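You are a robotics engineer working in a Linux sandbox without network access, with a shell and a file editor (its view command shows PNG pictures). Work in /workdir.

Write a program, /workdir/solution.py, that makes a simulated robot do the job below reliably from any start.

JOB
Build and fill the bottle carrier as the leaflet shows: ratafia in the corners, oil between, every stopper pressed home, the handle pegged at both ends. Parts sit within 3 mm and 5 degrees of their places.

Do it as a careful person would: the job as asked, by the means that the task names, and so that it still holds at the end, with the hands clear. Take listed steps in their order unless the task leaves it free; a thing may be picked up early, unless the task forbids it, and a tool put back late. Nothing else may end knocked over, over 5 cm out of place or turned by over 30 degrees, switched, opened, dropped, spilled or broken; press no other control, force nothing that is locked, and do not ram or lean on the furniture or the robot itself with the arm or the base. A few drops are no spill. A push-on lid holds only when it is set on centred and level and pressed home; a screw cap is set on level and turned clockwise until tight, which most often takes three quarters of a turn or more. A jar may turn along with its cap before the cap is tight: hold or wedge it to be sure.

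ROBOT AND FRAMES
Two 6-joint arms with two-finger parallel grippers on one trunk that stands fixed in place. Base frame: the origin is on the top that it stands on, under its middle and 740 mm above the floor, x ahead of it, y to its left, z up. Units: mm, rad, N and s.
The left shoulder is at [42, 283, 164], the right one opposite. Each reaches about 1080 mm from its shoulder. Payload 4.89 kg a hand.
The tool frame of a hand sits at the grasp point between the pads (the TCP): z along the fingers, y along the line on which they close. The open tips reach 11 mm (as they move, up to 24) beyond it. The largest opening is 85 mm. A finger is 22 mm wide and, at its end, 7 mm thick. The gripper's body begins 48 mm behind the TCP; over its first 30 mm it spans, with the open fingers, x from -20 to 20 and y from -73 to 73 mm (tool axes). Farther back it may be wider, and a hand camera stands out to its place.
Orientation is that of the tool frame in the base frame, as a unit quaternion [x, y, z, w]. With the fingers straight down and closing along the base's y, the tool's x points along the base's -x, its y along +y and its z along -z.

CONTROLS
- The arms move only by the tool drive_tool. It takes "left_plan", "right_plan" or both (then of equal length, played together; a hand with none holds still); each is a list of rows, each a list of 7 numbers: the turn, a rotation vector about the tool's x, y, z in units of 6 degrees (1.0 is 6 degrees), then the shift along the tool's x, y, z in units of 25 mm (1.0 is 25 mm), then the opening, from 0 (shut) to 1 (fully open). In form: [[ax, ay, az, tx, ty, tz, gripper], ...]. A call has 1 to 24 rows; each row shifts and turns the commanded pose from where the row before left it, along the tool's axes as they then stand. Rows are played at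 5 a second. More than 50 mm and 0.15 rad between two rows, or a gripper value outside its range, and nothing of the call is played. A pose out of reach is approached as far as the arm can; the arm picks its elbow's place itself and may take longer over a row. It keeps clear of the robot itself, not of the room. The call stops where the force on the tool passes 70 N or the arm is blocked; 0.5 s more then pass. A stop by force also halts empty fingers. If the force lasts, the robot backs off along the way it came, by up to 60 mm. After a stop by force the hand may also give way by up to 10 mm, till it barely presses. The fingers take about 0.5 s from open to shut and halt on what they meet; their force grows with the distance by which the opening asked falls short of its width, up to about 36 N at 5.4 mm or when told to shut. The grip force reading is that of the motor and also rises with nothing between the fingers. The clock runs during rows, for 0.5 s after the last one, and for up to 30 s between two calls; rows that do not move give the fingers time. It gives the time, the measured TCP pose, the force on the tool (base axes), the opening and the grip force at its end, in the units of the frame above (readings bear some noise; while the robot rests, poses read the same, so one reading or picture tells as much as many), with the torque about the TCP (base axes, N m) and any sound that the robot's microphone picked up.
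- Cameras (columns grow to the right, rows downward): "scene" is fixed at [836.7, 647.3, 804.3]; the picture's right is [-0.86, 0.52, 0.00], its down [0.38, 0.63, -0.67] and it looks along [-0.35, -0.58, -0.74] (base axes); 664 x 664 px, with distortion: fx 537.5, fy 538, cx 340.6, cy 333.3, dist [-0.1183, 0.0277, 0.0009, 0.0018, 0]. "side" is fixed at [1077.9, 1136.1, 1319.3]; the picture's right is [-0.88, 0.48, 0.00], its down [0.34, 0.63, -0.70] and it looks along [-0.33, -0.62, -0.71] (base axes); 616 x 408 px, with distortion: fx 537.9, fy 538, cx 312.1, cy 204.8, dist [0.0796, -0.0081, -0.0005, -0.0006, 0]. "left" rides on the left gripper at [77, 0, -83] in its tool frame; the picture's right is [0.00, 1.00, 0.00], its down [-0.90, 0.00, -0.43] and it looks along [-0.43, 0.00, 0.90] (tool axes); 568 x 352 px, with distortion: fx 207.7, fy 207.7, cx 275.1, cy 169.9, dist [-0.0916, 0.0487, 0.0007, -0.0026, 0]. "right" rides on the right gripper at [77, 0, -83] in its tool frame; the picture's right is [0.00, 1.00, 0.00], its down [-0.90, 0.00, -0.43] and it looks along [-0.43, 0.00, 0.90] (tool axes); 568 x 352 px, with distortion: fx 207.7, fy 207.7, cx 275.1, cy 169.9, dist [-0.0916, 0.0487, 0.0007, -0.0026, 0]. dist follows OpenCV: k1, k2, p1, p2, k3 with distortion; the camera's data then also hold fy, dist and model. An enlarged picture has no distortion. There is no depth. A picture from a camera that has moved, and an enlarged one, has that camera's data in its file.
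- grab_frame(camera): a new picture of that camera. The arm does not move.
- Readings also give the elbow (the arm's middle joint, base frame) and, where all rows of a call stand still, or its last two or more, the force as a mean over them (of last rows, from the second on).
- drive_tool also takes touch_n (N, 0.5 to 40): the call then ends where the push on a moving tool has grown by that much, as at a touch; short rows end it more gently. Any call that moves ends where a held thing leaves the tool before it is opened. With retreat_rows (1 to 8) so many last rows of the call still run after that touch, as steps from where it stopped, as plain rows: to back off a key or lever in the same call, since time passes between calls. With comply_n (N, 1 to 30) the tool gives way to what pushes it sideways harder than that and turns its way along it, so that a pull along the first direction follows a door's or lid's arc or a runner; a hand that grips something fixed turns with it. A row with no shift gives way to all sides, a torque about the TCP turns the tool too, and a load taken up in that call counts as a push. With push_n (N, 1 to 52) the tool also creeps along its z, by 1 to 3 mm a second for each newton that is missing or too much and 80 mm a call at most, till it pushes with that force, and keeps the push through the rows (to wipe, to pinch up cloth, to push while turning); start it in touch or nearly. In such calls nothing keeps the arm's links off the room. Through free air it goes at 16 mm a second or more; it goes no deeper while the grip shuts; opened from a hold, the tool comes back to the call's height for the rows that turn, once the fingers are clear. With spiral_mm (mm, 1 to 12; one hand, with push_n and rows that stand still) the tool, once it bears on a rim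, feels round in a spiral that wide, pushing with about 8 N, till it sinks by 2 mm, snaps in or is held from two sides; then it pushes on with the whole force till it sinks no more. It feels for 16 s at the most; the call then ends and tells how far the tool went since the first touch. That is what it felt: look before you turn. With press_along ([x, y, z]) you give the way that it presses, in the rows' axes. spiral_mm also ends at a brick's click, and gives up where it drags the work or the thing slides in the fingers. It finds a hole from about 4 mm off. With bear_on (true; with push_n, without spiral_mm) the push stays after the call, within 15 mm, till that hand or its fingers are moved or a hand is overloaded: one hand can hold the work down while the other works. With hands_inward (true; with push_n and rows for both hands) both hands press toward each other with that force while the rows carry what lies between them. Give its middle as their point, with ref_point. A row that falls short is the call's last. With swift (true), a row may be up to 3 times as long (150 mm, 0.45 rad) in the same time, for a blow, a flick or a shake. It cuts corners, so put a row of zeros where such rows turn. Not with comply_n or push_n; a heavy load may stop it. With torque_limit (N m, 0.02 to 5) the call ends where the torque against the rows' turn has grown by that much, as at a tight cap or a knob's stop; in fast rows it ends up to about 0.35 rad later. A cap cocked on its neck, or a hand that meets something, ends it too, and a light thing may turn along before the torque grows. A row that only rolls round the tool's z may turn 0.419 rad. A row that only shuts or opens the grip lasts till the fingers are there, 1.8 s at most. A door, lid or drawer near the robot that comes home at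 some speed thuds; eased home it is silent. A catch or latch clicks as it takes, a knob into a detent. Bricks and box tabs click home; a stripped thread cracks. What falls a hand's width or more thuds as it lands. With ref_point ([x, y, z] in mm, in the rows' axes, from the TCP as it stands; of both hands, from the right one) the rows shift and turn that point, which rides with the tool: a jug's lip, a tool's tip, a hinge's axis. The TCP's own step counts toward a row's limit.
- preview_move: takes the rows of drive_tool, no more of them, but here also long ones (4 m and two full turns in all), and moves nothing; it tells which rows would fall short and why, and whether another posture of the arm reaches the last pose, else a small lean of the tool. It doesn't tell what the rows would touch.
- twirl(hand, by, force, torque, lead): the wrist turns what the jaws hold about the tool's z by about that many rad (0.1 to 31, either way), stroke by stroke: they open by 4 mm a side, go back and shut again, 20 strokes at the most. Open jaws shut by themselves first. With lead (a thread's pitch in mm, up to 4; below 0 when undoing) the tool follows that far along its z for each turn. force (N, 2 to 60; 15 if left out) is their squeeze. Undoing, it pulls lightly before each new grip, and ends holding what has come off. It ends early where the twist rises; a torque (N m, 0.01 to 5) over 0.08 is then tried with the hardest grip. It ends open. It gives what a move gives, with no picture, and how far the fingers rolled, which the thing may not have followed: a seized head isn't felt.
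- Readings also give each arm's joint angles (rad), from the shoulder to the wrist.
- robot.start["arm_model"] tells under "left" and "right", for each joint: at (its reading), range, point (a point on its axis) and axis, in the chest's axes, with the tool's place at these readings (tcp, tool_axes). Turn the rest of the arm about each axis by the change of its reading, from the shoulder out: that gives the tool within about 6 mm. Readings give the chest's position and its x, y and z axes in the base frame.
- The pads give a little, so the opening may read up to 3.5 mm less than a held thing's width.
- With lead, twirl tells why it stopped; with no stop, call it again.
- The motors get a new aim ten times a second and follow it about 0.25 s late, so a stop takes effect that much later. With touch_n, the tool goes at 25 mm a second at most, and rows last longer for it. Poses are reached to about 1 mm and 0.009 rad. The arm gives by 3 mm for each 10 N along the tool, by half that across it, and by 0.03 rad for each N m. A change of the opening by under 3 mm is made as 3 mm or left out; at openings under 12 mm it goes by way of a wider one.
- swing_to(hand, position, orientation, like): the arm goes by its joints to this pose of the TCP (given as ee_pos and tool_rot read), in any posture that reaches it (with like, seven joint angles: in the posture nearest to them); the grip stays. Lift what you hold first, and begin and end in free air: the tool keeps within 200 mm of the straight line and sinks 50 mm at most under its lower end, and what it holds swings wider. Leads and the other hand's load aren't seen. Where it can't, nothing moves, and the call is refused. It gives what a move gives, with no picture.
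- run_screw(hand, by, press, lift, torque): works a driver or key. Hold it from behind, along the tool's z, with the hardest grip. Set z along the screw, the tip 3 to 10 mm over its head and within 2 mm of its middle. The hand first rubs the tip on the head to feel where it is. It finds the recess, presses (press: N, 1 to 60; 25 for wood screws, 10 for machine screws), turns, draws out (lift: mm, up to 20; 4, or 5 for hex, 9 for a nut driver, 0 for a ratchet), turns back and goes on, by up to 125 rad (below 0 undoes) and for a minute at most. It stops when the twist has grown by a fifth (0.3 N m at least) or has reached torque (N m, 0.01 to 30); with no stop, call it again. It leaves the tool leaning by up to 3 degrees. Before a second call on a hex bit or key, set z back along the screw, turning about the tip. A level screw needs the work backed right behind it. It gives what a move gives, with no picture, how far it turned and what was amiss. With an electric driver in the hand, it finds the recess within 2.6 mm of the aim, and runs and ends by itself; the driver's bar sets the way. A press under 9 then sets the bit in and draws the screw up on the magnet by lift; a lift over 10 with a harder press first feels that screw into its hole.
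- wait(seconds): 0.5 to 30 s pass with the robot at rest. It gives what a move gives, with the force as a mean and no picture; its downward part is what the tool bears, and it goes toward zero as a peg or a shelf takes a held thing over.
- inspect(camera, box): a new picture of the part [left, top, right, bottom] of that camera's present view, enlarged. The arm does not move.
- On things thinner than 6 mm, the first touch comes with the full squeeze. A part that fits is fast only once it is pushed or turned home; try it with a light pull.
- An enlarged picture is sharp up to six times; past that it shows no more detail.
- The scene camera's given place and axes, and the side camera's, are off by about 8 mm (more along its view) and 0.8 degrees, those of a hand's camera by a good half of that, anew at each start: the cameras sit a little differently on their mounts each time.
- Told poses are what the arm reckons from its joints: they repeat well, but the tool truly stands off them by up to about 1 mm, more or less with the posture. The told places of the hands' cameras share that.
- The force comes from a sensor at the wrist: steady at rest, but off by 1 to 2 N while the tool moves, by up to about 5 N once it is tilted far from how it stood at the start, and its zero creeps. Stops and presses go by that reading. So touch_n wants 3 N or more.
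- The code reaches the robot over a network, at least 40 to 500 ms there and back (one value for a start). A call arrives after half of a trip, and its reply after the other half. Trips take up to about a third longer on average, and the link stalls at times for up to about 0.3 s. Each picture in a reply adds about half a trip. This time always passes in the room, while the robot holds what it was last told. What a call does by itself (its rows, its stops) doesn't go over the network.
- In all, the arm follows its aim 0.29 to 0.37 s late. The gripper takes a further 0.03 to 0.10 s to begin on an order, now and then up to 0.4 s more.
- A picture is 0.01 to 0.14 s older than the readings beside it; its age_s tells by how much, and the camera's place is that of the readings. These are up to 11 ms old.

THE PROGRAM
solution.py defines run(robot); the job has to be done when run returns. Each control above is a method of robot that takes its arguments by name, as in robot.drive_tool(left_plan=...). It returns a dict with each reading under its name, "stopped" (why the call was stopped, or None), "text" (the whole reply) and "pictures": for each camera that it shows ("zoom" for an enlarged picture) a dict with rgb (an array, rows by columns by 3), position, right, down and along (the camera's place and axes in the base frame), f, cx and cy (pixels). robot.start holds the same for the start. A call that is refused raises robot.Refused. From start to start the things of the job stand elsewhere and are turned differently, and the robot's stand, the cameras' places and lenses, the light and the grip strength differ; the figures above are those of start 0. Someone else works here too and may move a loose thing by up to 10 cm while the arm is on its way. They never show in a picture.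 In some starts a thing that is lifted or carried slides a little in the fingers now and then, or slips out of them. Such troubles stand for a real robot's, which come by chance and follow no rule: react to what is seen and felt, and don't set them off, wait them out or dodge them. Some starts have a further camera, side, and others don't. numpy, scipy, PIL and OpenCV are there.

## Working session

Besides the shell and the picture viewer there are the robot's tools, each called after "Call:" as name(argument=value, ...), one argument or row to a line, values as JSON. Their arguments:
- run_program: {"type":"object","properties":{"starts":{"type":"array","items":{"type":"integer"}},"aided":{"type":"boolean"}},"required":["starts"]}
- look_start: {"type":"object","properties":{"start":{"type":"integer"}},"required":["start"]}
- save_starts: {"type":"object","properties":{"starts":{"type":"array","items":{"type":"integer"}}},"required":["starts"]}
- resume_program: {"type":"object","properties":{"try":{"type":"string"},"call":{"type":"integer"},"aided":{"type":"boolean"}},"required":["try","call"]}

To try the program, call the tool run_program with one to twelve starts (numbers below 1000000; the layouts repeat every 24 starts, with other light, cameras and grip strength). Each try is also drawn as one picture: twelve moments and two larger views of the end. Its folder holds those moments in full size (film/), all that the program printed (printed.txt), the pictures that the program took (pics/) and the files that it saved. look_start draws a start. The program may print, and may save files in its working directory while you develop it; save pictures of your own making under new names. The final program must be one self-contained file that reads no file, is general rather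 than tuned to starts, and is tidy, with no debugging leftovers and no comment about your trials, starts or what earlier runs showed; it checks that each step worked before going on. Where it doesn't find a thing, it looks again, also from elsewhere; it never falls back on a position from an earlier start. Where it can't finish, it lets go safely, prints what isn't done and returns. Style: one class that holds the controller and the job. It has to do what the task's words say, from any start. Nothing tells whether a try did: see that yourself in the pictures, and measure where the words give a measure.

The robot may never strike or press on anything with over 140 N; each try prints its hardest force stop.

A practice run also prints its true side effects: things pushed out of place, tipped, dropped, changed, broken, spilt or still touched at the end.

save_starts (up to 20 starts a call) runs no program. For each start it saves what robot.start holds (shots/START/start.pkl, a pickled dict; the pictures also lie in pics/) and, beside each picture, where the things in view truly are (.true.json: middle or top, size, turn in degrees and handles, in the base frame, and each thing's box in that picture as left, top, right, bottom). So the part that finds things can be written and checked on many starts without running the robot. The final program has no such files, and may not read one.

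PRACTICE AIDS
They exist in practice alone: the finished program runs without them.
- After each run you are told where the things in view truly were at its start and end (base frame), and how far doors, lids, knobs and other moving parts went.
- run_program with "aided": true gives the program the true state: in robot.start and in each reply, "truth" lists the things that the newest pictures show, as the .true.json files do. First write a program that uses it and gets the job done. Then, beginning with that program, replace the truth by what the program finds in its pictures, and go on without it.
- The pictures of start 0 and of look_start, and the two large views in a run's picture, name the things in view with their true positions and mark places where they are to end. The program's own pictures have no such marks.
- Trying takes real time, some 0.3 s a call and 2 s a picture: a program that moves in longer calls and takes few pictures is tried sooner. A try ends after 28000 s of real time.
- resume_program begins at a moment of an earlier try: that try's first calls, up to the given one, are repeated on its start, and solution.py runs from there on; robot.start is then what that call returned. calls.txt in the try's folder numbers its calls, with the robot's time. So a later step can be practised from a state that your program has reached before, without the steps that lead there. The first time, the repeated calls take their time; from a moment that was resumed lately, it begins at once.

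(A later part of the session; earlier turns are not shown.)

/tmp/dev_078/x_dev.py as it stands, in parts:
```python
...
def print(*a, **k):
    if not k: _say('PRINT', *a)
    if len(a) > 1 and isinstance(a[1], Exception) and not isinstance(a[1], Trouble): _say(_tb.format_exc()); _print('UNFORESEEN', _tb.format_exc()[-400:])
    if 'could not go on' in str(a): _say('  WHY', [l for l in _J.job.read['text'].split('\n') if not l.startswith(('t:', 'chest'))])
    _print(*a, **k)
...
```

Call:
run_program(
  starts=[232,233,234,235,236,237,238,239],
)

```text
start 232: the program ran to its end; ended at 1382 s after 554 calls; force stops 0; side effects: none; picture: runs/079_start232/film.png
truly, at the start (base frame, mm): wooden bottle carrier middle [444.0, 62.0, 29.0], turned 93.0 degrees; long divider middle [393.0, -205.0, 37.0], turned 69.0 degrees; short divider middle [477.0, -238.0, 37.0], turned 69.0 degrees; short divider middle [435.0, -222.0, 37.0], turned 69.0 degrees; small ratafia bottle middle [524.0, -92.0, 63.0], turned 80.0 degrees; small oil bottle middle [653.0, -78.0, 63.0], turned 98.0 degrees; small ratafia bottle middle [611.0, -209.0, 63.0], turned 80.0 degrees; small ratafia bottle middle [485.0, 225.0, 63.0], turned 102.0 degrees; small oil bottle middle [551.0, 333.0, 63.0], turned 72.0 degrees; small ratafia bottle middle [642.0, 267.0, 63.0], turned 118.0 degrees; carrier handle middle [482.0, 470.0, 100.0], turned -168.0 degrees; handle peg middle [579.0, -8.0, 9.0], turned -163.0 degrees; handle peg middle [602.0, 46.0, 9.0], turned 133.0 degrees; cork stopper middle [352.0, 222.0, 21.0], turned 88.0 degrees; cork stopper middle [354.0, 270.0, 21.0], turned 88.0 degrees; cork stopper middle [356.0, 318.0, 21.0], turned 88.0 degrees
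truly, at the end (base frame, mm): wooden bottle carrier middle [441.0, 64.0, 29.0], turned 93.0 degrees; long divider middle [441.0, 64.0, 31.0], turned 93.0 degrees; short divider middle [439.0, 90.0, 31.0], turned 3.0 degrees; short divider middle [442.0, 37.0, 31.0], turned 3.0 degrees; small ratafia bottle middle [417.0, 9.0, 69.0], turned 115.0 degrees; small oil bottle middle [468.0, 65.0, 69.0], turned 101.0 degrees; small ratafia bottle middle [470.0, 13.0, 69.0], turned 113.0 degrees; small ratafia bottle middle [464.0, 120.0, 69.0], turned 105.0 degrees; small oil bottle middle [415.0, 62.0, 69.0], turned 45.0 degrees; small ratafia bottle middle [412.0, 115.0, 69.0], turned 60.0 degrees; carrier handle middle [441.0, 63.0, 100.0], turned 93.0 degrees; handle peg middle [435.0, 163.0, 35.0], turned 93.0 degrees; handle peg middle [446.0, -35.0, 35.0], turned -87.0 degrees; cork stopper middle [417.0, 9.0, 132.0], turned 61.0 degrees; cork stopper middle [415.0, 62.0, 132.0], turned 1.0 degrees; cork stopper middle [468.0, 65.0, 132.0], turned 31.0 degrees
The carrier is built and filled.

start 233: the program ran to its end; ended at 1294 s after 493 calls; force stops 0; side effects: none; picture: runs/079_start233/film.png
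truly, at the start (base frame, mm): wooden bottle carrier middle [381.0, -17.0, 29.0], turned 102.0 degrees; long divider middle [329.0, -278.0, 37.0], turned 106.0 degrees; short divider middle [415.0, -253.0, 37.0], turned 106.0 degrees; short divider middle [372.0, -266.0, 37.0], turned 106.0 degrees; small ratafia bottle middle [558.0, -157.0, 63.0], turned 88.0 degrees; small oil bottle middle [596.0, -241.0, 63.0], turned 53.0 degrees; small ratafia bottle middle [491.0, -301.0, 63.0], turned 81.0 degrees; small ratafia bottle middle [431.0, 153.0, 63.0], turned 117.0 degrees; small oil bottle middle [471.0, 276.0, 63.0], turned 119.0 degrees; small ratafia bottle middle [595.0, 179.0, 63.0], turned 93.0 degrees; carrier handle middle [370.0, 392.0, 100.0], turned -170.0 degrees; handle peg middle [516.0, -37.0, 9.0], turned -107.0 degrees; handle peg middle [549.0, 113.0, 9.0], turned -174.0 degrees; cork stopper middle [310.0, 190.0, 21.0], turned 61.0 degrees; cork stopper middle [333.0, 232.0, 21.0], turned 61.0 degrees; cork stopper middle [356.0, 274.0, 21.0], turned 61.0 degrees
truly, at the end (base frame, mm): wooden bottle carrier middle [362.0, 21.0, 29.0], turned 102.0 degrees; long divider middle [362.0, 21.0, 31.0], turned -78.0 degrees; short divider middle [367.0, -5.0, 31.0], turned 12.0 degrees; short divider middle [356.0, 47.0, 31.0], turned 12.0 degrees; small ratafia bottle middle [347.0, -36.0, 69.0], turned 70.0 degrees; small oil bottle middle [387.0, 27.0, 69.0], turned 64.0 degrees; small ratafia bottle middle [398.0, -25.0, 69.0], turned 121.0 degrees; small ratafia bottle middle [376.0, 80.0, 69.0], turned 158.0 degrees; small oil bottle middle [337.0, 17.0, 69.0], turned 70.0 degrees; small ratafia bottle middle [325.0, 69.0, 69.0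], turned 45.0 degrees; carrier handle middle [362.0, 21.0, 100.0], turned 102.0 degrees; handle peg middle [341.0, 119.0, 35.0], turned 102.0 degrees; handle peg middle [381.0, -76.0, 35.0], turned -78.0 degrees; cork stopper middle [398.0, -25.0, 132.0], turned 73.0 degrees; cork stopper middle [376.0, 80.0, 132.0], turned 13.0 degrees; cork stopper middle [337.0, 17.0, 132.0], turned 13.0 degrees
The carrier is built and filled.

start 234: the program ran to its end; ended at 1323 s after 562 calls; force stops 0; side effects: none; picture: runs/079_start234/film.png
truly, at the start (base frame, mm): wooden bottle carrier middle [447.0, -127.0, 29.0], turned 87.0 degrees; long divider middle [337.0, -389.0, 37.0], turned 83.0 degrees; short divider middle [426.0, -399.0, 37.0], turned 83.0 degrees; short divider middle [382.0, -394.0, 37.0], turned 83.0 degrees; small ratafia bottle middle [651.0, -176.0, 63.0], turned -150.0 degrees; small oil bottle middle [554.0, -305.0, 63.0], turned 100.0 degrees; small ratafia bottle middle [590.0, -463.0, 63.0], turned -88.0 degrees; small ratafia bottle middle [488.0, 20.0, 63.0], turned 75.0 degrees; small oil bottle middle [520.0, 147.0, 63.0], turned 111.0 degrees; small ratafia bottle middle [635.0, -1.0, 63.0], turned 99.0 degrees; carrier handle middle [511.0, 261.0, 100.0], turned 177.0 degrees; handle peg middle [574.0, -243.0, 9.0], turned 4.0 degrees; handle peg middle [568.0, -89.0, 9.0], turned 109.0 degrees; cork stopper middle [404.0, 43.0, 21.0], turned 86.0 degrees; cork stopper middle [407.0, 91.0, 21.0], turned 86.0 degrees; cork stopper middle [411.0, 139.0, 21.0], turned 86.0 degrees
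truly, at the end (base frame, mm): wooden bottle carrier middle [428.0, -106.0, 29.0], turned 77.0 degrees; long divider middle [428.0, -105.0, 31.0], turned -103.0 degrees; short divider middle [423.0, -131.0, 31.0], turned -13.0 degrees; short divider middle [435.0, -79.0, 31.0], turned -13.0 degrees; small ratafia bottle middle [414.0, -47.0, 69.0], turned -102.0 degrees; small oil bottle middle [403.0, -100.0, 69.0], turned 118.0 degrees; small ratafia bottle middle [443.0, -164.0, 69.0], turned 139.0 degrees; small ratafia bottle middle [391.0, -152.0, 69.0], turned 92.0 degrees; small oil bottle middle [455.0, -111.0, 69.0], turned 98.0 degrees; small ratafia bottle middle [466.0, -59.0, 69.0], turned 147.0 degrees; carrier handle middle [428.0, -106.0, 100.0], turned 77.0 degrees; handle peg middle [450.0, -8.0, 35.0], turned 77.0 degrees; handle peg middle [406.0, -203.0, 35.0], turned -103.0 degrees; cork stopper middle [443.0, -164.0, 132.0], turned 73.0 degrees; cork stopper middle [414.0, -47.0, 132.0], turned -17.0 degrees; cork stopper middle [403.0, -100.0, 132.0], turned -17.0 degrees
The carrier is built and filled.

start 235: the program ran to its end; ended at 1239 s after 562 calls; force stops 0; side effects: none; picture: runs/079_start235/film.png
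truly, at the start (base frame, mm): wooden bottle carrier middle [431.0, -102.0, 29.0], turned 64.0 degrees; long divider middle [403.0, -327.0, 37.0], turned 97.0 degrees; short divider middle [493.0, -316.0, 37.0], turned 97.0 degrees; short divider middle [448.0, -321.0, 37.0], turned 97.0 degrees; small ratafia bottle middle [577.0, -272.0, 63.0], turned 30.0 degrees; small oil bottle middle [622.0, -358.0, 63.0], turned -3.0 degrees; small ratafia bottle middle [549.0, -448.0, 63.0], turned 72.0 degrees; small ratafia bottle middle [504.0, 66.0, 63.0], turned 108.0 degrees; small oil bottle middle [485.0, 188.0, 63.0], turned -7.0 degrees; small ratafia bottle middle [581.0, 91.0, 63.0], turned 111.0 degrees; carrier handle middle [496.0, 319.0, 100.0], turned 163.0 degrees; handle peg middle [561.0, -128.0, 9.0], turned 79.0 degrees; handle peg middle [661.0, -132.0, 9.0], turned 87.0 degrees; cork stopper middle [394.0, 84.0, 21.0], turned 83.0 degrees; cork stopper middle [400.0, 132.0, 21.0], turned 83.0 degrees; cork stopper middle [405.0, 179.0, 21.0], turned 83.0 degrees
truly, at the end (base frame, mm): wooden bottle carrier middle [453.0, -62.0, 29.0], turned 74.0 degrees; long divider middle [453.0, -62.0, 31.0], turned -106.0 degrees; short divider middle [446.0, -87.0, 31.0], turned 165.0 degrees; short divider middle [460.0, -36.0, 31.0], turned -16.0 degrees; small ratafia bottle middle [413.0, -105.0, 69.0], turned 75.0 degrees; small oil bottle middle [479.0, -69.0, 69.0], turned -109.0 degrees; small ratafia bottle middle [464.0, -121.0, 69.0], turned -124.0 degrees; small ratafia bottle middle [493.0, -16.0, 69.0], turned 124.0 degrees; small oil bottle middle [429.0, -55.0, 69.0], turned -52.0 degrees; small ratafia bottle middle [443.0, -3.0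, 69.0], turned 66.0 degrees; carrier handle middle [453.0, -62.0, 100.0], turned 74.0 degrees; handle peg middle [426.0, -157.0, 35.0], turned -106.0 degrees; handle peg middle [480.0, 34.0, 35.0], turned 75.0 degrees; cork stopper middle [493.0, -16.0, 132.0], turned 38.0 degrees; cork stopper middle [443.0, -3.0, 132.0], turned -21.0 degrees; cork stopper middle [429.0, -55.0, 132.0], turned -21.0 degrees
The carrier is built and filled.

start 236: the program ran to its end; ended at 1503 s after 624 calls; force stops 0; side effects: none; picture: runs/079_start236/film.png
truly, at the start (base frame, mm): wooden bottle carrier middle [432.0, -19.0, 29.0], turned 71.0 degrees; long divider middle [380.0, -231.0, 37.0], turned 97.0 degrees; short divider middle [470.0, -220.0, 37.0], turned 97.0 degrees; short divider middle [425.0, -226.0, 37.0], turned 97.0 degrees; small ratafia bottle middle [577.0, -134.0, 63.0], turned 72.0 degrees; small oil bottle middle [605.0, -227.0, 63.0], turned 63.0 degrees; small ratafia bottle middle [443.0, -342.0, 63.0], turned 112.0 degrees; small ratafia bottle middle [491.0, 147.0, 63.0], turned 41.0 degrees; small oil bottle middle [486.0, 224.0, 63.0], turned 11.0 degrees; small ratafia bottle middle [573.0, 199.0, 63.0], turned 135.0 degrees; carrier handle middle [506.0, 377.0, 100.0], turned 160.0 degrees; handle peg middle [547.0, -44.0, 9.0], turned 84.0 degrees; handle peg middle [639.0, 23.0, 9.0], turned 78.0 degrees; cork stopper middle [420.0, 144.0, 21.0], turned 92.0 degrees; cork stopper middle [418.0, 192.0, 21.0], turned 92.0 degrees; cork stopper middle [416.0, 240.0, 21.0], turned 92.0 degrees
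truly, at the end (base frame, mm): wooden bottle carrier middle [435.0, -17.0, 29.0], turned 92.0 degrees; long divider middle [435.0, -17.0, 31.0], turned 92.0 degrees; short divider middle [434.0, 9.0, 31.0], turned -178.0 degrees; short divider middle [435.0, -44.0, 31.0], turned -178.0 degrees; small ratafia bottle middle [411.0, -72.0, 69.0], turned 103.0 degrees; small oil bottle middle [408.0, -18.0, 69.0], turned 95.0 degrees; small ratafia bottle middle [406.0, 35.0, 69.0], turned 173.0 degrees; small ratafia bottle middle [461.0, 37.0, 69.0], turned -17.0 degrees; small oil bottle middle [462.0, -16.0, 69.0], turned -17.0 degrees; small ratafia bottle middle [464.0, -69.0, 69.0], turned 107.0 degrees; carrier handle middle [435.0, -18.0, 100.0], turned -88.0 degrees; handle peg middle [431.0, 82.0, 35.0], turned 92.0 degrees; handle peg middle [438.0, -116.0, 35.0], turned -88.0 degrees; cork stopper middle [461.0, 37.0, 132.0], turned 65.0 degrees; cork stopper middle [406.0, 35.0, 132.0], turned 64.0 degrees; cork stopper middle [408.0, -18.0, 132.0], turned 94.0 degrees
Trouble: the short divider slipped out of the fingers
The carrier is built and filled.

start 237: the program ran to its end; ended at 1281 s after 544 calls; force stops 0; side effects: none; picture: runs/079_start237/film.png
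truly, at the start (base frame, mm): wooden bottle carrier middle [470.0, -47.0, 29.0], turned 85.0 degrees; long divider middle [262.0, -260.0, 37.0], turned 100.0 degrees; short divider middle [350.0, -244.0, 37.0], turned 100.0 degrees; short divider middle [306.0, -252.0, 37.0], turned 100.0 degrees; small ratafia bottle middle [522.0, -207.0, 63.0], turned 60.0 degrees; small oil bottle middle [632.0, -212.0, 63.0], turned 12.0 degrees; small ratafia bottle middle [467.0, -433.0, 63.0], turned 64.0 degrees; small ratafia bottle middle [488.0, 120.0, 63.0], turned 80.0 degrees; small oil bottle middle [488.0, 188.0, 63.0], turned 107.0 degrees; small ratafia bottle middle [644.0, 171.0, 63.0], turned 110.0 degrees; carrier handle middle [464.0, 325.0, 100.0], turned -166.0 degrees; handle peg middle [618.0, -123.0, 9.0], turned 139.0 degrees; handle peg middle [619.0, -38.0, 9.0], turned 97.0 degrees; cork stopper middle [414.0, 109.0, 21.0], turned 89.0 degrees; cork stopper middle [415.0, 157.0, 21.0], turned 89.0 degrees; cork stopper middle [416.0, 205.0, 21.0], turned 89.0 degrees
truly, at the end (base frame, mm): wooden bottle carrier middle [469.0, -45.0, 29.0], turned 85.0 degrees; long divider middle [469.0, -45.0, 31.0], turned -95.0 degrees; short divider middle [466.0, -71.0, 31.0], turned 175.0 degrees; short divider middle [471.0, -18.0, 31.0], turned 175.0 degrees; small ratafia bottle middle [447.0, 10.0, 69.0], turned 115.0 degrees; small oil bottle middle [442.0, -41.0, 69.0], turned 37.0 degrees; small ratafia bottle middle [499.0, 6.0, 69.0], turned -176.0 degrees; small ratafia bottle middle [438.0, -95.0, 69.0], turned 75.0 degrees; small oil bottle middle [496.0, -46.0, 69.0], turned 72.0 degrees; small ratafia bottle middle [490.0, -100.0,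 69.0], turned 75.0 degrees; carrier handle middle [469.0, -45.0, 100.0], turned 85.0 degrees; handle peg middle [460.0, -143.0, 35.0], turned -95.0 degrees; handle peg middle [477.0, 54.0, 35.0], turned 85.0 degrees; cork stopper middle [499.0, 6.0, 132.0], turned 54.0 degrees; cork stopper middle [447.0, 10.0, 132.0], turned -7.0 degrees; cork stopper middle [496.0, -46.0, 132.0], turned 84.0 degrees
The carrier is built and filled.

start 238: the program ran to its end; ended at 1307 s after 586 calls; force stops 0; side effects: none; picture: runs/079_start238/film.png
truly, at the start (base frame, mm): wooden bottle carrier middle [429.0, -46.0, 29.0], turned 91.0 degrees; long divider middle [296.0, -244.0, 37.0], turned 82.0 degrees; short divider middle [385.0, -256.0, 37.0], turned 82.0 degrees; short divider middle [341.0, -250.0, 37.0], turned 82.0 degrees; small ratafia bottle middle [515.0, -192.0, 63.0], turned 75.0 degrees; small oil bottle middle [613.0, -299.0, 63.0], turned 57.0 degrees; small ratafia bottle middle [548.0, -433.0, 63.0], turned 24.0 degrees; small ratafia bottle middle [491.0, 100.0, 63.0], turned 95.0 degrees; small oil bottle middle [506.0, 218.0, 63.0], turned 108.0 degrees; small ratafia bottle middle [568.0, 124.0, 63.0], turned 138.0 degrees; carrier handle middle [519.0, 355.0, 100.0], turned -166.0 degrees; handle peg middle [603.0, -139.0, 9.0], turned -177.0 degrees; handle peg middle [524.0, -85.0, 9.0], turned 63.0 degrees; cork stopper middle [414.0, 114.0, 21.0], turned 85.0 degrees; cork stopper middle [418.0, 162.0, 21.0], turned 85.0 degrees; cork stopper middle [423.0, 210.0, 21.0], turned 85.0 degrees
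truly, at the end (base frame, mm): wooden bottle carrier middle [431.0, -45.0, 29.0], turned 92.0 degrees; long divider middle [431.0, -45.0, 31.0], turned 92.0 degrees; short divider middle [430.0, -18.0, 31.0], turned 2.0 degrees; short divider middle [432.0, -72.0, 31.0], turned 2.0 degrees; small ratafia bottle middle [403.0, 8.0, 69.0], turned 136.0 degrees; small oil bottle middle [405.0, -46.0, 69.0], turned 89.0 degrees; small ratafia bottle middle [406.0, -99.0, 69.0], turned 116.0 degrees; small ratafia bottle middle [459.0, -96.0, 69.0], turned 127.0 degrees; small oil bottle middle [458.0, -43.0, 69.0], turned 80.0 degrees; small ratafia bottle middle [456.0, 10.0, 69.0], turned 81.0 degrees; carrier handle middle [431.0, -45.0, 100.0], turned 92.0 degrees; handle peg middle [427.0, 55.0, 35.0], turned 92.0 degrees; handle peg middle [434.0, -144.0, 35.0], turned -88.0 degrees; cork stopper middle [456.0, 10.0, 132.0], turned 87.0 degrees; cork stopper middle [403.0, 8.0, 132.0], turned -3.0 degrees; cork stopper middle [405.0, -46.0, 132.0], turned -3.0 degrees
The carrier is built and filled.

start 239: the program ran to its end; ended at 1391 s after 531 calls; force stops 0; side effects: none; picture: runs/079_start239/film.png
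truly, at the start (base frame, mm): wooden bottle carrier middle [453.0, -32.0, 29.0], turned 91.0 degrees; long divider middle [325.0, -281.0, 37.0], turned 85.0 degrees; short divider middle [414.0, -289.0, 37.0], turned 85.0 degrees; short divider middle [370.0, -285.0, 37.0], turned 85.0 degrees; small ratafia bottle middle [539.0, -196.0, 63.0], turned 98.0 degrees; small oil bottle middle [578.0, -292.0, 63.0], turned 83.0 degrees; small ratafia bottle middle [600.0, -400.0, 63.0], turned 65.0 degrees; small ratafia bottle middle [481.0, 116.0, 63.0], turned 94.0 degrees; small oil bottle middle [525.0, 205.0, 63.0], turned 120.0 degrees; small ratafia bottle middle [558.0, 101.0, 63.0], turned 85.0 degrees; carrier handle middle [524.0, 353.0, 100.0], turned 152.0 degrees; handle peg middle [574.0, -65.0, 9.0], turned 26.0 degrees; handle peg middle [652.0, -91.0, 9.0], turned 62.0 degrees; cork stopper middle [393.0, 112.0, 21.0], turned 79.0 degrees; cork stopper middle [402.0, 159.0, 21.0], turned 79.0 degrees; cork stopper middle [411.0, 206.0, 21.0], turned 79.0 degrees
truly, at the end (base frame, mm): wooden bottle carrier middle [453.0, -31.0, 29.0], turned 91.0 degrees; long divider middle [453.0, -31.0, 31.0], turned 91.0 degrees; short divider middle [453.0, -4.0, 31.0], turned 1.0 degrees; short divider middle [454.0, -57.0, 31.0], turned 1.0 degrees; small ratafia bottle middle [425.0, 22.0, 69.0], turned 160.0 degrees; small oil bottle middle [426.0, -31.0, 69.0], turned 114.0 degrees; small ratafia bottle middle [479.0, 23.0, 69.0], turned 157.0 degrees; small ratafia bottle middle [480.0, -83.0, 69.0], turned 125.0 degrees; small oil bottle middle [480.0, -29.0, 69.0], turned 91.0 degrees; small ratafia bottle middle [429.0, -84.0, 69.0], turned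 56.0 degrees; carrier handle middle [453.0, -31.0, 100.0], turned -89.0 degrees; handle peg middle [455.0, -130.0, 35.0], turned -89.0 degrees; handle peg middle [451.0, 70.0, 35.0], turned 91.0 degrees; cork stopper middle [479.0, 23.0, 132.0], turned 50.0 degrees; cork stopper middle [425.0, 22.0, 132.0], turned 50.0 degrees; cork stopper middle [426.0, -31.0, 132.0], turned -9.0 degrees
The carrier is built and filled.
```

Call:
run_program(
  starts=[240,241,242,243,244,245,246,247],
)

```text
start 240: the program ran to its end; ended at 1249 s after 550 calls; force stops 0; side effects: none; picture: runs/080_start240/film.png
truly, at the start (base frame, mm): wooden bottle carrier middle [457.0, 30.0, 29.0], turned 80.0 degrees; long divider middle [364.0, -179.0, 37.0], turned 71.0 degrees; short divider middle [448.0, -209.0, 37.0], turned 71.0 degrees; short divider middle [406.0, -194.0, 37.0], turned 71.0 degrees; small ratafia bottle middle [586.0, -118.0, 63.0], turned 41.0 degrees; small oil bottle middle [594.0, -231.0, 63.0], turned 72.0 degrees; small ratafia bottle middle [538.0, -306.0, 63.0], turned 177.0 degrees; small ratafia bottle middle [525.0, 221.0, 63.0], turned 115.0 degrees; small oil bottle middle [497.0, 336.0, 63.0], turned -22.0 degrees; small ratafia bottle middle [600.0, 235.0, 63.0], turned 90.0 degrees; carrier handle middle [412.0, 441.0, 100.0], turned -178.0 degrees; handle peg middle [640.0, 25.0, 9.0], turned -91.0 degrees; handle peg middle [565.0, 114.0, 9.0], turned 103.0 degrees; cork stopper middle [418.0, 221.0, 21.0], turned 94.0 degrees; cork stopper middle [415.0, 269.0, 21.0], turned 94.0 degrees; cork stopper middle [412.0, 317.0, 21.0], turned 94.0 degrees
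truly, at the end (base frame, mm): wooden bottle carrier middle [437.0, 12.0, 29.0], turned 119.0 degrees; long divider middle [437.0, 12.0, 31.0], turned 119.0 degrees; short divider middle [424.0, 36.0, 31.0], turned 29.0 degrees; short divider middle [450.0, -11.0, 31.0], turned 29.0 degrees; small ratafia bottle middle [434.0, 72.0, 69.0], turned 40.0 degrees; small oil bottle middle [414.0, -1.0, 69.0], turned 102.0 degrees; small ratafia bottle middle [388.0, 47.0, 69.0], turned -153.0 degrees; small ratafia bottle middle [487.0, -21.0, 69.0], turned 55.0 degrees; small oil bottle middle [459.0, 25.0, 69.0], turned 67.0 degrees; small ratafia bottle middle [440.0, -48.0, 69.0], turned 149.0 degrees; carrier handle middle [437.0, 12.0, 100.0], turned 119.0 degrees; handle peg middle [388.0, 99.0, 35.0], turned 119.0 degrees; handle peg middle [485.0, -74.0, 35.0], turned -61.0 degrees; cork stopper middle [459.0, 25.0, 132.0], turned 123.0 degrees; cork stopper middle [434.0, 72.0, 132.0], turned -27.0 degrees; cork stopper middle [487.0, -21.0, 132.0], turned -57.0 degrees
The carrier is built and filled.

start 241: the program ran to its end; ended at 1295 s after 579 calls; force stops 0; side effects: none; picture: runs/080_start241/film.png
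truly, at the start (base frame, mm): wooden bottle carrier middle [416.0, -69.0, 29.0], turned 6.0 degrees; long divider middle [384.0, -306.0, 37.0], turned 73.0 degrees; short divider middle [469.0, -332.0, 37.0], turned 73.0 degrees; short divider middle [427.0, -319.0, 37.0], turned 73.0 degrees; small ratafia bottle middle [419.0, -180.0, 63.0], turned 90.0 degrees; small oil bottle middle [542.0, -290.0, 63.0], turned 114.0 degrees; small ratafia bottle middle [541.0, -382.0, 63.0], turned -135.0 degrees; small ratafia bottle middle [527.0, 74.0, 63.0], turned 106.0 degrees; small oil bottle middle [554.0, 233.0, 63.0], turned 118.0 degrees; small ratafia bottle middle [627.0, 144.0, 63.0], turned 111.0 degrees; carrier handle middle [474.0, 356.0, 100.0], turned -173.0 degrees; handle peg middle [665.0, -59.0, 9.0], turned -60.0 degrees; handle peg middle [612.0, 78.0, 9.0], turned 55.0 degrees; cork stopper middle [457.0, 73.0, 21.0], turned 101.0 degrees; cork stopper middle [447.0, 120.0, 21.0], turned 101.0 degrees; cork stopper middle [438.0, 167.0, 21.0], turned 101.0 degrees
truly, at the end (base frame, mm): wooden bottle carrier middle [518.0, -68.0, 29.0], turned 46.0 degrees; long divider middle [518.0, -68.0, 31.0], turned -134.0 degrees; short divider middle [499.0, -87.0, 31.0], turned 136.0 degrees; short divider middle [536.0, -49.0, 31.0], turned 136.0 degrees; small ratafia bottle middle [536.0, -12.0, 69.0], turned 76.0 degrees; small oil bottle middle [537.0, -87.0, 69.0], turned 131.0 degrees; small ratafia bottle middle [501.0, -124.0, 69.0], turned -149.0 degrees; small ratafia bottle middle [462.0, -88.0, 69.0], turned 93.0 degrees; small oil bottle middle [500.0, -49.0, 69.0], turned 73.0 degrees; small ratafia bottle middle [575.0, -47.0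, 69.0], turned 66.0 degrees; carrier handle middle [518.0, -68.0, 100.0], turned -134.0 degrees; handle peg middle [449.0, -140.0, 35.0], turned -134.0 degrees; handle peg middle [587.0, 4.0, 35.0], turned 47.0 degrees; cork stopper middle [462.0, -88.0, 132.0], turned 26.0 degrees; cork stopper middle [536.0, -12.0, 132.0], turned 147.0 degrees; cork stopper middle [500.0, -49.0, 132.0], turned 87.0 degrees
The carrier is built and filled.

start 242: the program ran to its end; ended at 1272 s after 536 calls; force stops 0; side effects: none; picture: runs/080_start242/film.png
truly, at the start (base frame, mm): wooden bottle carrier middle [448.0, -91.0, 29.0], turned -141.0 degrees; long divider middle [356.0, -345.0, 37.0], turned 96.0 degrees; short divider middle [446.0, -335.0, 37.0], turned 96.0 degrees; short divider middle [401.0, -340.0, 37.0], turned 96.0 degrees; small ratafia bottle middle [513.0, -247.0, 63.0], turned 60.0 degrees; small oil bottle middle [590.0, -350.0, 63.0], turned 50.0 degrees; small ratafia bottle middle [407.0, -476.0, 63.0], turned 111.0 degrees; small ratafia bottle middle [529.0, 58.0, 63.0], turned 81.0 degrees; small oil bottle middle [507.0, 157.0, 63.0], turned 111.0 degrees; small ratafia bottle middle [591.0, 167.0, 63.0], turned 111.0 degrees; carrier handle middle [453.0, 279.0, 100.0], turned 177.0 degrees; handle peg middle [602.0, -78.0, 9.0], turned 116.0 degrees; handle peg middle [663.0, -65.0, 9.0], turned 99.0 degrees; cork stopper middle [391.0, 64.0, 21.0], turned 63.0 degrees; cork stopper middle [413.0, 107.0, 21.0], turned 63.0 degrees; cork stopper middle [435.0, 149.0, 21.0], turned 63.0 degrees
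truly, at the end (base frame, mm): wooden bottle carrier middle [469.0, -71.0, 29.0], turned -120.0 degrees; long divider middle [469.0, -71.0, 31.0], turned -121.0 degrees; short divider middle [455.0, -94.0, 31.0], turned 150.0 degrees; short divider middle [482.0, -47.0, 31.0], turned -30.0 degrees; small ratafia bottle middle [472.0, -10.0, 69.0], turned 89.0 degrees; small oil bottle middle [492.0, -85.0, 69.0], turned -40.0 degrees; small ratafia bottle middle [465.0, -130.0, 69.0], turned -99.0 degrees; small ratafia bottle middle [419.0, -103.0, 69.0], turned 80.0 degrees; small oil bottle middle [446.0, -56.0, 69.0], turned 111.0 degrees; small ratafia bottle middle [519.0, -38.0, 69.0], turned 80.0 degrees; carrier handle middle [469.0, -71.0, 100.0], turned 60.0 degrees; handle peg middle [419.0, -156.0, 35.0], turned -121.0 degrees; handle peg middle [519.0, 15.0, 35.0], turned 60.0 degrees; cork stopper middle [465.0, -130.0, 132.0], turned 61.0 degrees; cork stopper middle [419.0, -103.0, 132.0], turned 3.0 degrees; cork stopper middle [492.0, -85.0, 132.0], turned 3.0 degrees
The carrier is built and filled.

start 243: the program ran to its end; ended at 1160 s after 520 calls; force stops 0; side effects: none; picture: runs/080_start243/film.png
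truly, at the start (base frame, mm): wooden bottle carrier middle [438.0, 37.0, 29.0], turned 93.0 degrees; long divider middle [365.0, -185.0, 37.0], turned 83.0 degrees; short divider middle [454.0, -196.0, 37.0], turned 83.0 degrees; short divider middle [410.0, -190.0, 37.0], turned 83.0 degrees; small ratafia bottle middle [584.0, -93.0, 63.0], turned -86.0 degrees; small oil bottle middle [519.0, -201.0, 63.0], turned 101.0 degrees; small ratafia bottle middle [532.0, -291.0, 63.0], turned 94.0 degrees; small ratafia bottle middle [498.0, 220.0, 63.0], turned 105.0 degrees; small oil bottle middle [480.0, 348.0, 63.0], turned 89.0 degrees; small ratafia bottle middle [611.0, 246.0, 63.0], turned 83.0 degrees; carrier handle middle [464.0, 475.0, 100.0], turned 178.0 degrees; handle peg middle [615.0, 45.0, 9.0], turned -90.0 degrees; handle peg middle [559.0, 111.0, 9.0], turned -84.0 degrees; cork stopper middle [368.0, 191.0, 21.0], turned 75.0 degrees; cork stopper middle [381.0, 237.0, 21.0], turned 75.0 degrees; cork stopper middle [393.0, 284.0, 21.0], turned 75.0 degrees
truly, at the end (base frame, mm): wooden bottle carrier middle [439.0, 39.0, 29.0], turned 93.0 degrees; long divider middle [439.0, 38.0, 31.0], turned 93.0 degrees; short divider middle [441.0, 12.0, 31.0], turned -177.0 degrees; short divider middle [438.0, 65.0, 31.0], turned 3.0 degrees; small ratafia bottle middle [467.0, -13.0, 69.0], turned -113.0 degrees; small oil bottle middle [466.0, 41.0, 69.0], turned 134.0 degrees; small ratafia bottle middle [463.0, 93.0, 69.0], turned -173.0 degrees; small ratafia bottle middle [416.0, -16.0, 69.0], turned 49.0 degrees; small oil bottle middle [414.0, 38.0, 69.0], turned 61.0 degrees; small ratafia bottle middle [411.0, 90.0, 69.0], turned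 26.0 degrees; carrier handle middle [439.0, 39.0, 100.0], turned 93.0 degrees; handle peg middle [434.0, 138.0, 35.0], turned 93.0 degrees; handle peg middle [444.0, -60.0, 35.0], turned -87.0 degrees; cork stopper middle [467.0, -13.0, 132.0], turned 78.0 degrees; cork stopper middle [416.0, -16.0, 132.0], turned -12.0 degrees; cork stopper middle [414.0, 38.0, 132.0], turned 137.0 degrees
The carrier is built and filled.

start 244: the program ran to its end; ended at 1357 s after 558 calls; force stops 0; side effects: none; picture: runs/080_start244/film.png
truly, at the start (base frame, mm): wooden bottle carrier middle [435.0, -54.0, 29.0], turned 67.0 degrees; long divider middle [309.0, -321.0, 37.0], turned 116.0 degrees; short divider middle [390.0, -282.0, 37.0], turned 116.0 degrees; short divider middle [350.0, -302.0, 37.0], turned 116.0 degrees; small ratafia bottle middle [568.0, -223.0, 63.0], turned 97.0 degrees; small oil bottle middle [603.0, -295.0, 63.0], turned 52.0 degrees; small ratafia bottle middle [556.0, -406.0, 63.0], turned 77.0 degrees; small ratafia bottle middle [503.0, 125.0, 63.0], turned 126.0 degrees; small oil bottle middle [533.0, 245.0, 63.0], turned 113.0 degrees; small ratafia bottle middle [598.0, 119.0, 63.0], turned 35.0 degrees; carrier handle middle [420.0, 365.0, 100.0], turned 177.0 degrees; handle peg middle [589.0, -133.0, 9.0], turned 46.0 degrees; handle peg middle [580.0, 28.0, 9.0], turned 73.0 degrees; cork stopper middle [426.0, 149.0, 21.0], turned 87.0 degrees; cork stopper middle [428.0, 197.0, 21.0], turned 87.0 degrees; cork stopper middle [430.0, 245.0, 21.0], turned 87.0 degrees
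truly, at the end (base frame, mm): wooden bottle carrier middle [435.0, -54.0, 29.0], turned 67.0 degrees; long divider middle [435.0, -54.0, 31.0], turned -113.0 degrees; short divider middle [446.0, -29.0, 31.0], turned 157.0 degrees; short divider middle [425.0, -79.0, 31.0], turned 157.0 degrees; small ratafia bottle middle [432.0, 5.0, 69.0], turned 134.0 degrees; small oil bottle middle [411.0, -43.0, 69.0], turned 89.0 degrees; small ratafia bottle middle [481.0, -16.0, 69.0], turned 143.0 degrees; small ratafia bottle middle [440.0, -113.0, 69.0], turned 103.0 degrees; small oil bottle middle [461.0, -64.0, 69.0], turned 90.0 degrees; small ratafia bottle middle [390.0, -93.0, 69.0], turned 12.0 degrees; carrier handle middle [435.0, -54.0, 100.0], turned 67.0 degrees; handle peg middle [396.0, -145.0, 35.0], turned -113.0 degrees; handle peg middle [475.0, 37.0, 35.0], turned 67.0 degrees; cork stopper middle [481.0, -16.0, 132.0], turned 34.0 degrees; cork stopper middle [432.0, 5.0, 132.0], turned -26.0 degrees; cork stopper middle [411.0, -43.0, 132.0], turned 33.0 degrees
Trouble: the fingers did not close on the peg
The carrier is built and filled.

start 245: the program ran to its end; ended at 1314 s after 572 calls; force stops 0; side effects: none; picture: runs/080_start245/film.png
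truly, at the start (base frame, mm): wooden bottle carrier middle [466.0, -29.0, 29.0], turned 92.0 degrees; long divider middle [364.0, -240.0, 37.0], turned 91.0 degrees; short divider middle [454.0, -239.0, 37.0], turned 91.0 degrees; short divider middle [409.0, -239.0, 37.0], turned 91.0 degrees; small ratafia bottle middle [599.0, -197.0, 63.0], turned 90.0 degrees; small oil bottle middle [518.0, -236.0, 63.0], turned 138.0 degrees; small ratafia bottle middle [608.0, -404.0, 63.0], turned 49.0 degrees; small ratafia bottle middle [654.0, 1.0, 63.0], turned -142.0 degrees; small oil bottle middle [501.0, 216.0, 63.0], turned 111.0 degrees; small ratafia bottle middle [613.0, 175.0, 63.0], turned 101.0 degrees; carrier handle middle [501.0, 368.0, 100.0], turned 161.0 degrees; handle peg middle [609.0, -90.0, 9.0], turned 12.0 degrees; handle peg middle [587.0, 54.0, 9.0], turned 91.0 degrees; cork stopper middle [417.0, 163.0, 21.0], turned 95.0 degrees; cork stopper middle [413.0, 211.0, 21.0], turned 95.0 degrees; cork stopper middle [409.0, 259.0, 21.0], turned 95.0 degrees
truly, at the end (base frame, mm): wooden bottle carrier middle [467.0, -28.0, 29.0], turned 93.0 degrees; long divider middle [467.0, -28.0, 31.0], turned 93.0 degrees; short divider middle [469.0, -54.0, 31.0], turned -177.0 degrees; short divider middle [466.0, -1.0, 31.0], turned -177.0 degrees; small ratafia bottle middle [492.0, 28.0, 69.0], turned 93.0 degrees; small oil bottle middle [440.0, -29.0, 69.0], turned 172.0 degrees; small ratafia bottle middle [497.0, -80.0, 69.0], turned 78.0 degrees; small ratafia bottle middle [444.0, -83.0, 69.0], turned -113.0 degrees; small oil bottle middle [495.0, -26.0, 69.0], turned 81.0 degrees; small ratafia bottle middle [439.0, 25.0, 69.0],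 turned 45.0 degrees; carrier handle middle [467.0, -28.0, 100.0], turned 93.0 degrees; handle peg middle [472.0, -127.0, 35.0], turned -87.0 degrees; handle peg middle [463.0, 72.0, 35.0], turned 93.0 degrees; cork stopper middle [444.0, -83.0, 132.0], turned 68.0 degrees; cork stopper middle [439.0, 25.0, 132.0], turned 68.0 degrees; cork stopper middle [440.0, -29.0, 132.0], turned 98.0 degrees
The carrier is built and filled.

start 246: the program ran to its end; ended at 1285 s after 509 calls; force stops 0; side effects: none; picture: runs/080_start246/film.png
truly, at the start (base frame, mm): wooden bottle carrier middle [473.0, -54.0, 29.0], turned 87.0 degrees; long divider middle [342.0, -251.0, 37.0], turned 74.0 degrees; short divider middle [428.0, -276.0, 37.0], turned 74.0 degrees; short divider middle [385.0, -263.0, 37.0], turned 74.0 degrees; small ratafia bottle middle [531.0, -207.0, 63.0], turned -62.0 degrees; small oil bottle middle [620.0, -279.0, 63.0], turned -124.0 degrees; small ratafia bottle middle [566.0, -366.0, 63.0], turned 73.0 degrees; small ratafia bottle middle [521.0, 97.0, 63.0], turned 96.0 degrees; small oil bottle middle [522.0, 168.0, 63.0], turned 113.0 degrees; small ratafia bottle middle [612.0, 108.0, 63.0], turned 138.0 degrees; carrier handle middle [417.0, 363.0, 100.0], turned 153.0 degrees; handle peg middle [637.0, -195.0, 9.0], turned 63.0 degrees; handle peg middle [571.0, -12.0, 9.0], turned 100.0 degrees; cork stopper middle [453.0, 114.0, 21.0], turned 90.0 degrees; cork stopper middle [453.0, 162.0, 21.0], turned 90.0 degrees; cork stopper middle [453.0, 210.0, 21.0], turned 90.0 degrees
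truly, at the end (base frame, mm): wooden bottle carrier middle [473.0, -53.0, 29.0], turned 87.0 degrees; long divider middle [473.0, -53.0, 31.0], turned 87.0 degrees; short divider middle [472.0, -79.0, 31.0], turned -3.0 degrees; short divider middle [475.0, -26.0, 31.0], turned -3.0 degrees; small ratafia bottle middle [449.0, 2.0, 69.0], turned -5.0 degrees; small oil bottle middle [500.0, -54.0, 69.0], turned -67.0 degrees; small ratafia bottle middle [496.0, -108.0, 69.0], turned -139.0 degrees; small ratafia bottle middle [444.0, -104.0, 69.0], turned 93.0 degrees; small oil bottle middle [448.0, -51.0, 69.0], turned 80.0 degrees; small ratafia bottle middle [503.0, -2.0, 69.0], turned 75.0 degrees; carrier handle middle [473.0, -53.0, 100.0], turned 87.0 degrees; handle peg middle [478.0, 46.0, 35.0], turned 87.0 degrees; handle peg middle [468.0, -152.0, 35.0], turned -93.0 degrees; cork stopper middle [444.0, -104.0, 132.0], turned 57.0 degrees; cork stopper middle [449.0, 2.0, 132.0], turned 57.0 degrees; cork stopper middle [500.0, -54.0, 132.0], turned 117.0 degrees
The carrier is built and filled.

start 247: the program ran to its end; ended at 1318 s after 496 calls; force stops 0; side effects: none; picture: runs/080_start247/film.png
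truly, at the start (base frame, mm): wooden bottle carrier middle [420.0, 2.0, 29.0], turned 88.0 degrees; long divider middle [317.0, -179.0, 37.0], turned 82.0 degrees; short divider middle [406.0, -192.0, 37.0], turned 82.0 degrees; short divider middle [361.0, -186.0, 37.0], turned 82.0 degrees; small ratafia bottle middle [491.0, -163.0, 63.0], turned 72.0 degrees; small oil bottle middle [517.0, -265.0, 63.0], turned -166.0 degrees; small ratafia bottle middle [399.0, -360.0, 63.0], turned 88.0 degrees; small ratafia bottle middle [452.0, 177.0, 63.0], turned 106.0 degrees; small oil bottle middle [465.0, 250.0, 63.0], turned 109.0 degrees; small ratafia bottle middle [599.0, 193.0, 63.0], turned 91.0 degrees; carrier handle middle [509.0, 380.0, 100.0], turned 146.0 degrees; handle peg middle [520.0, -87.0, 9.0], turned -76.0 degrees; handle peg middle [605.0, -6.0, 9.0], turned 115.0 degrees; cork stopper middle [333.0, 155.0, 21.0], turned 81.0 degrees; cork stopper middle [341.0, 202.0, 21.0], turned 81.0 degrees; cork stopper middle [348.0, 249.0, 21.0], turned 81.0 degrees
truly, at the end (base frame, mm): wooden bottle carrier middle [415.0, 0.0, 29.0], turned 79.0 degrees; long divider middle [415.0, 0.0, 31.0], turned 78.0 degrees; short divider middle [421.0, 26.0, 31.0], turned -11.0 degrees; short divider middle [409.0, -26.0, 31.0], turned -11.0 degrees; small ratafia bottle middle [378.0, -46.0, 69.0], turned 89.0 degrees; small oil bottle middle [441.0, -4.0, 69.0], turned -148.0 degrees; small ratafia bottle middle [431.0, -58.0, 69.0], turned -134.0 degrees; small ratafia bottle middle [452.0, 48.0, 69.0], turned 95.0 degrees; small oil bottle middle [390.0, 5.0, 69.0], turned 66.0 degrees; small ratafia bottle middle [401.0, 57.0, 69.0], turned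 21.0 degrees; carrier handle middle [415.0, 0.0, 100.0], turned 78.0 degrees; handle peg middle [395.0, -97.0, 35.0], turned -101.0 degrees; handle peg middle [435.0, 98.0, 35.0], turned 78.0 degrees; cork stopper middle [452.0, 48.0, 132.0], turned 38.0 degrees; cork stopper middle [401.0, 57.0, 132.0], turned -20.0 degrees; cork stopper middle [441.0, -4.0, 132.0], turned 129.0 degrees
The carrier is built and filled.
```

```bash
cd /workdir; python3 - <<'E'
import glob,json,numpy as np
from PIL import Image, ImageDraw
runs=sorted(glob.glob('runs/078_*')+glob.glob('runs/079_*')+glob.glob('runs/080_*'))
print(len(runs), Image.open(sorted(glob.glob(runs[0]+'/film/*.png'))[-1]).size)
W=Image.new('RGB',(6*300,4*300))
for k,r in enumerate(runs):
    im=Image.open(sorted(glob.glob(r+'/film/*.png'))[-1]).convert('RGB'); w,h=im.size
    c=im.crop((int(w*.3),int(h*.28),int(w*.74),int(h*.72))).resize((300,300),Image.LANCZOS)
    ImageDraw.Draw(c).text((3,3),r[-3:],fill=(255,255,0)); W.paste(c,(k%6*300,k//6*300))
W.save('/tmp/ends.png')
E
cmp solution.py /tmp/final_b.py && echo same
```

```text
24 (640, 400)
same
```

View /tmp/ends.png

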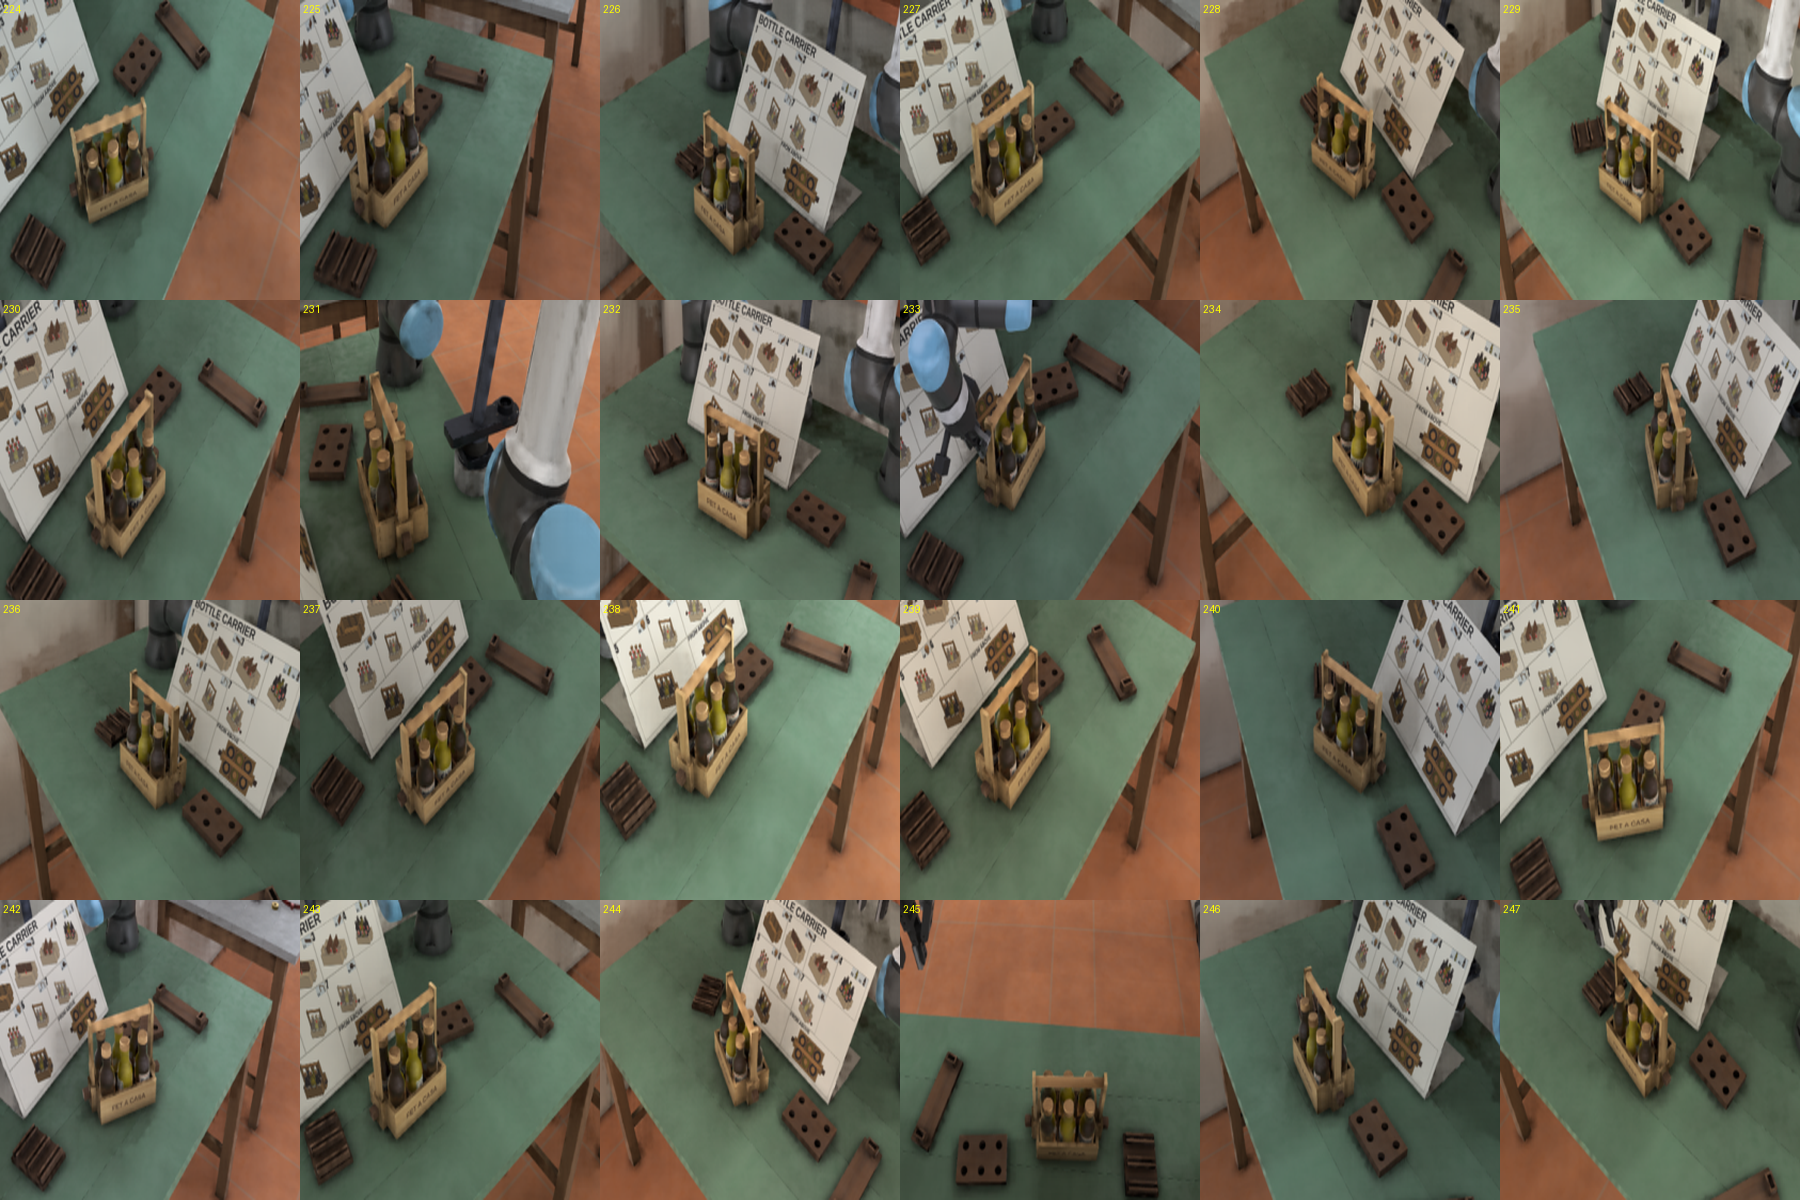

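```bash
cd /workdir; cmp solution.py /tmp/final_b.py && echo same; ls runs | tail -30; ls runs/079_start233; tail -15 runs/079_start233/printed.txt
```

```text
same
074_start201
074_start219
075_start172
075_start201
076_start219
077_start212
078_start224
078_start225
078_start226
078_start227
078_start228
078_start229
078_start230
078_start231
079_start232
079_start233
079_start234
079_start235
079_start236
079_start237
079_start238
079_start239
080_start240
080_start241
080_start242
080_start243
080_start244
080_start245
080_start246
080_start247
calls.txt
film
film.png
pics
printed.txt
solution.py
The carrier is built and filled.
```

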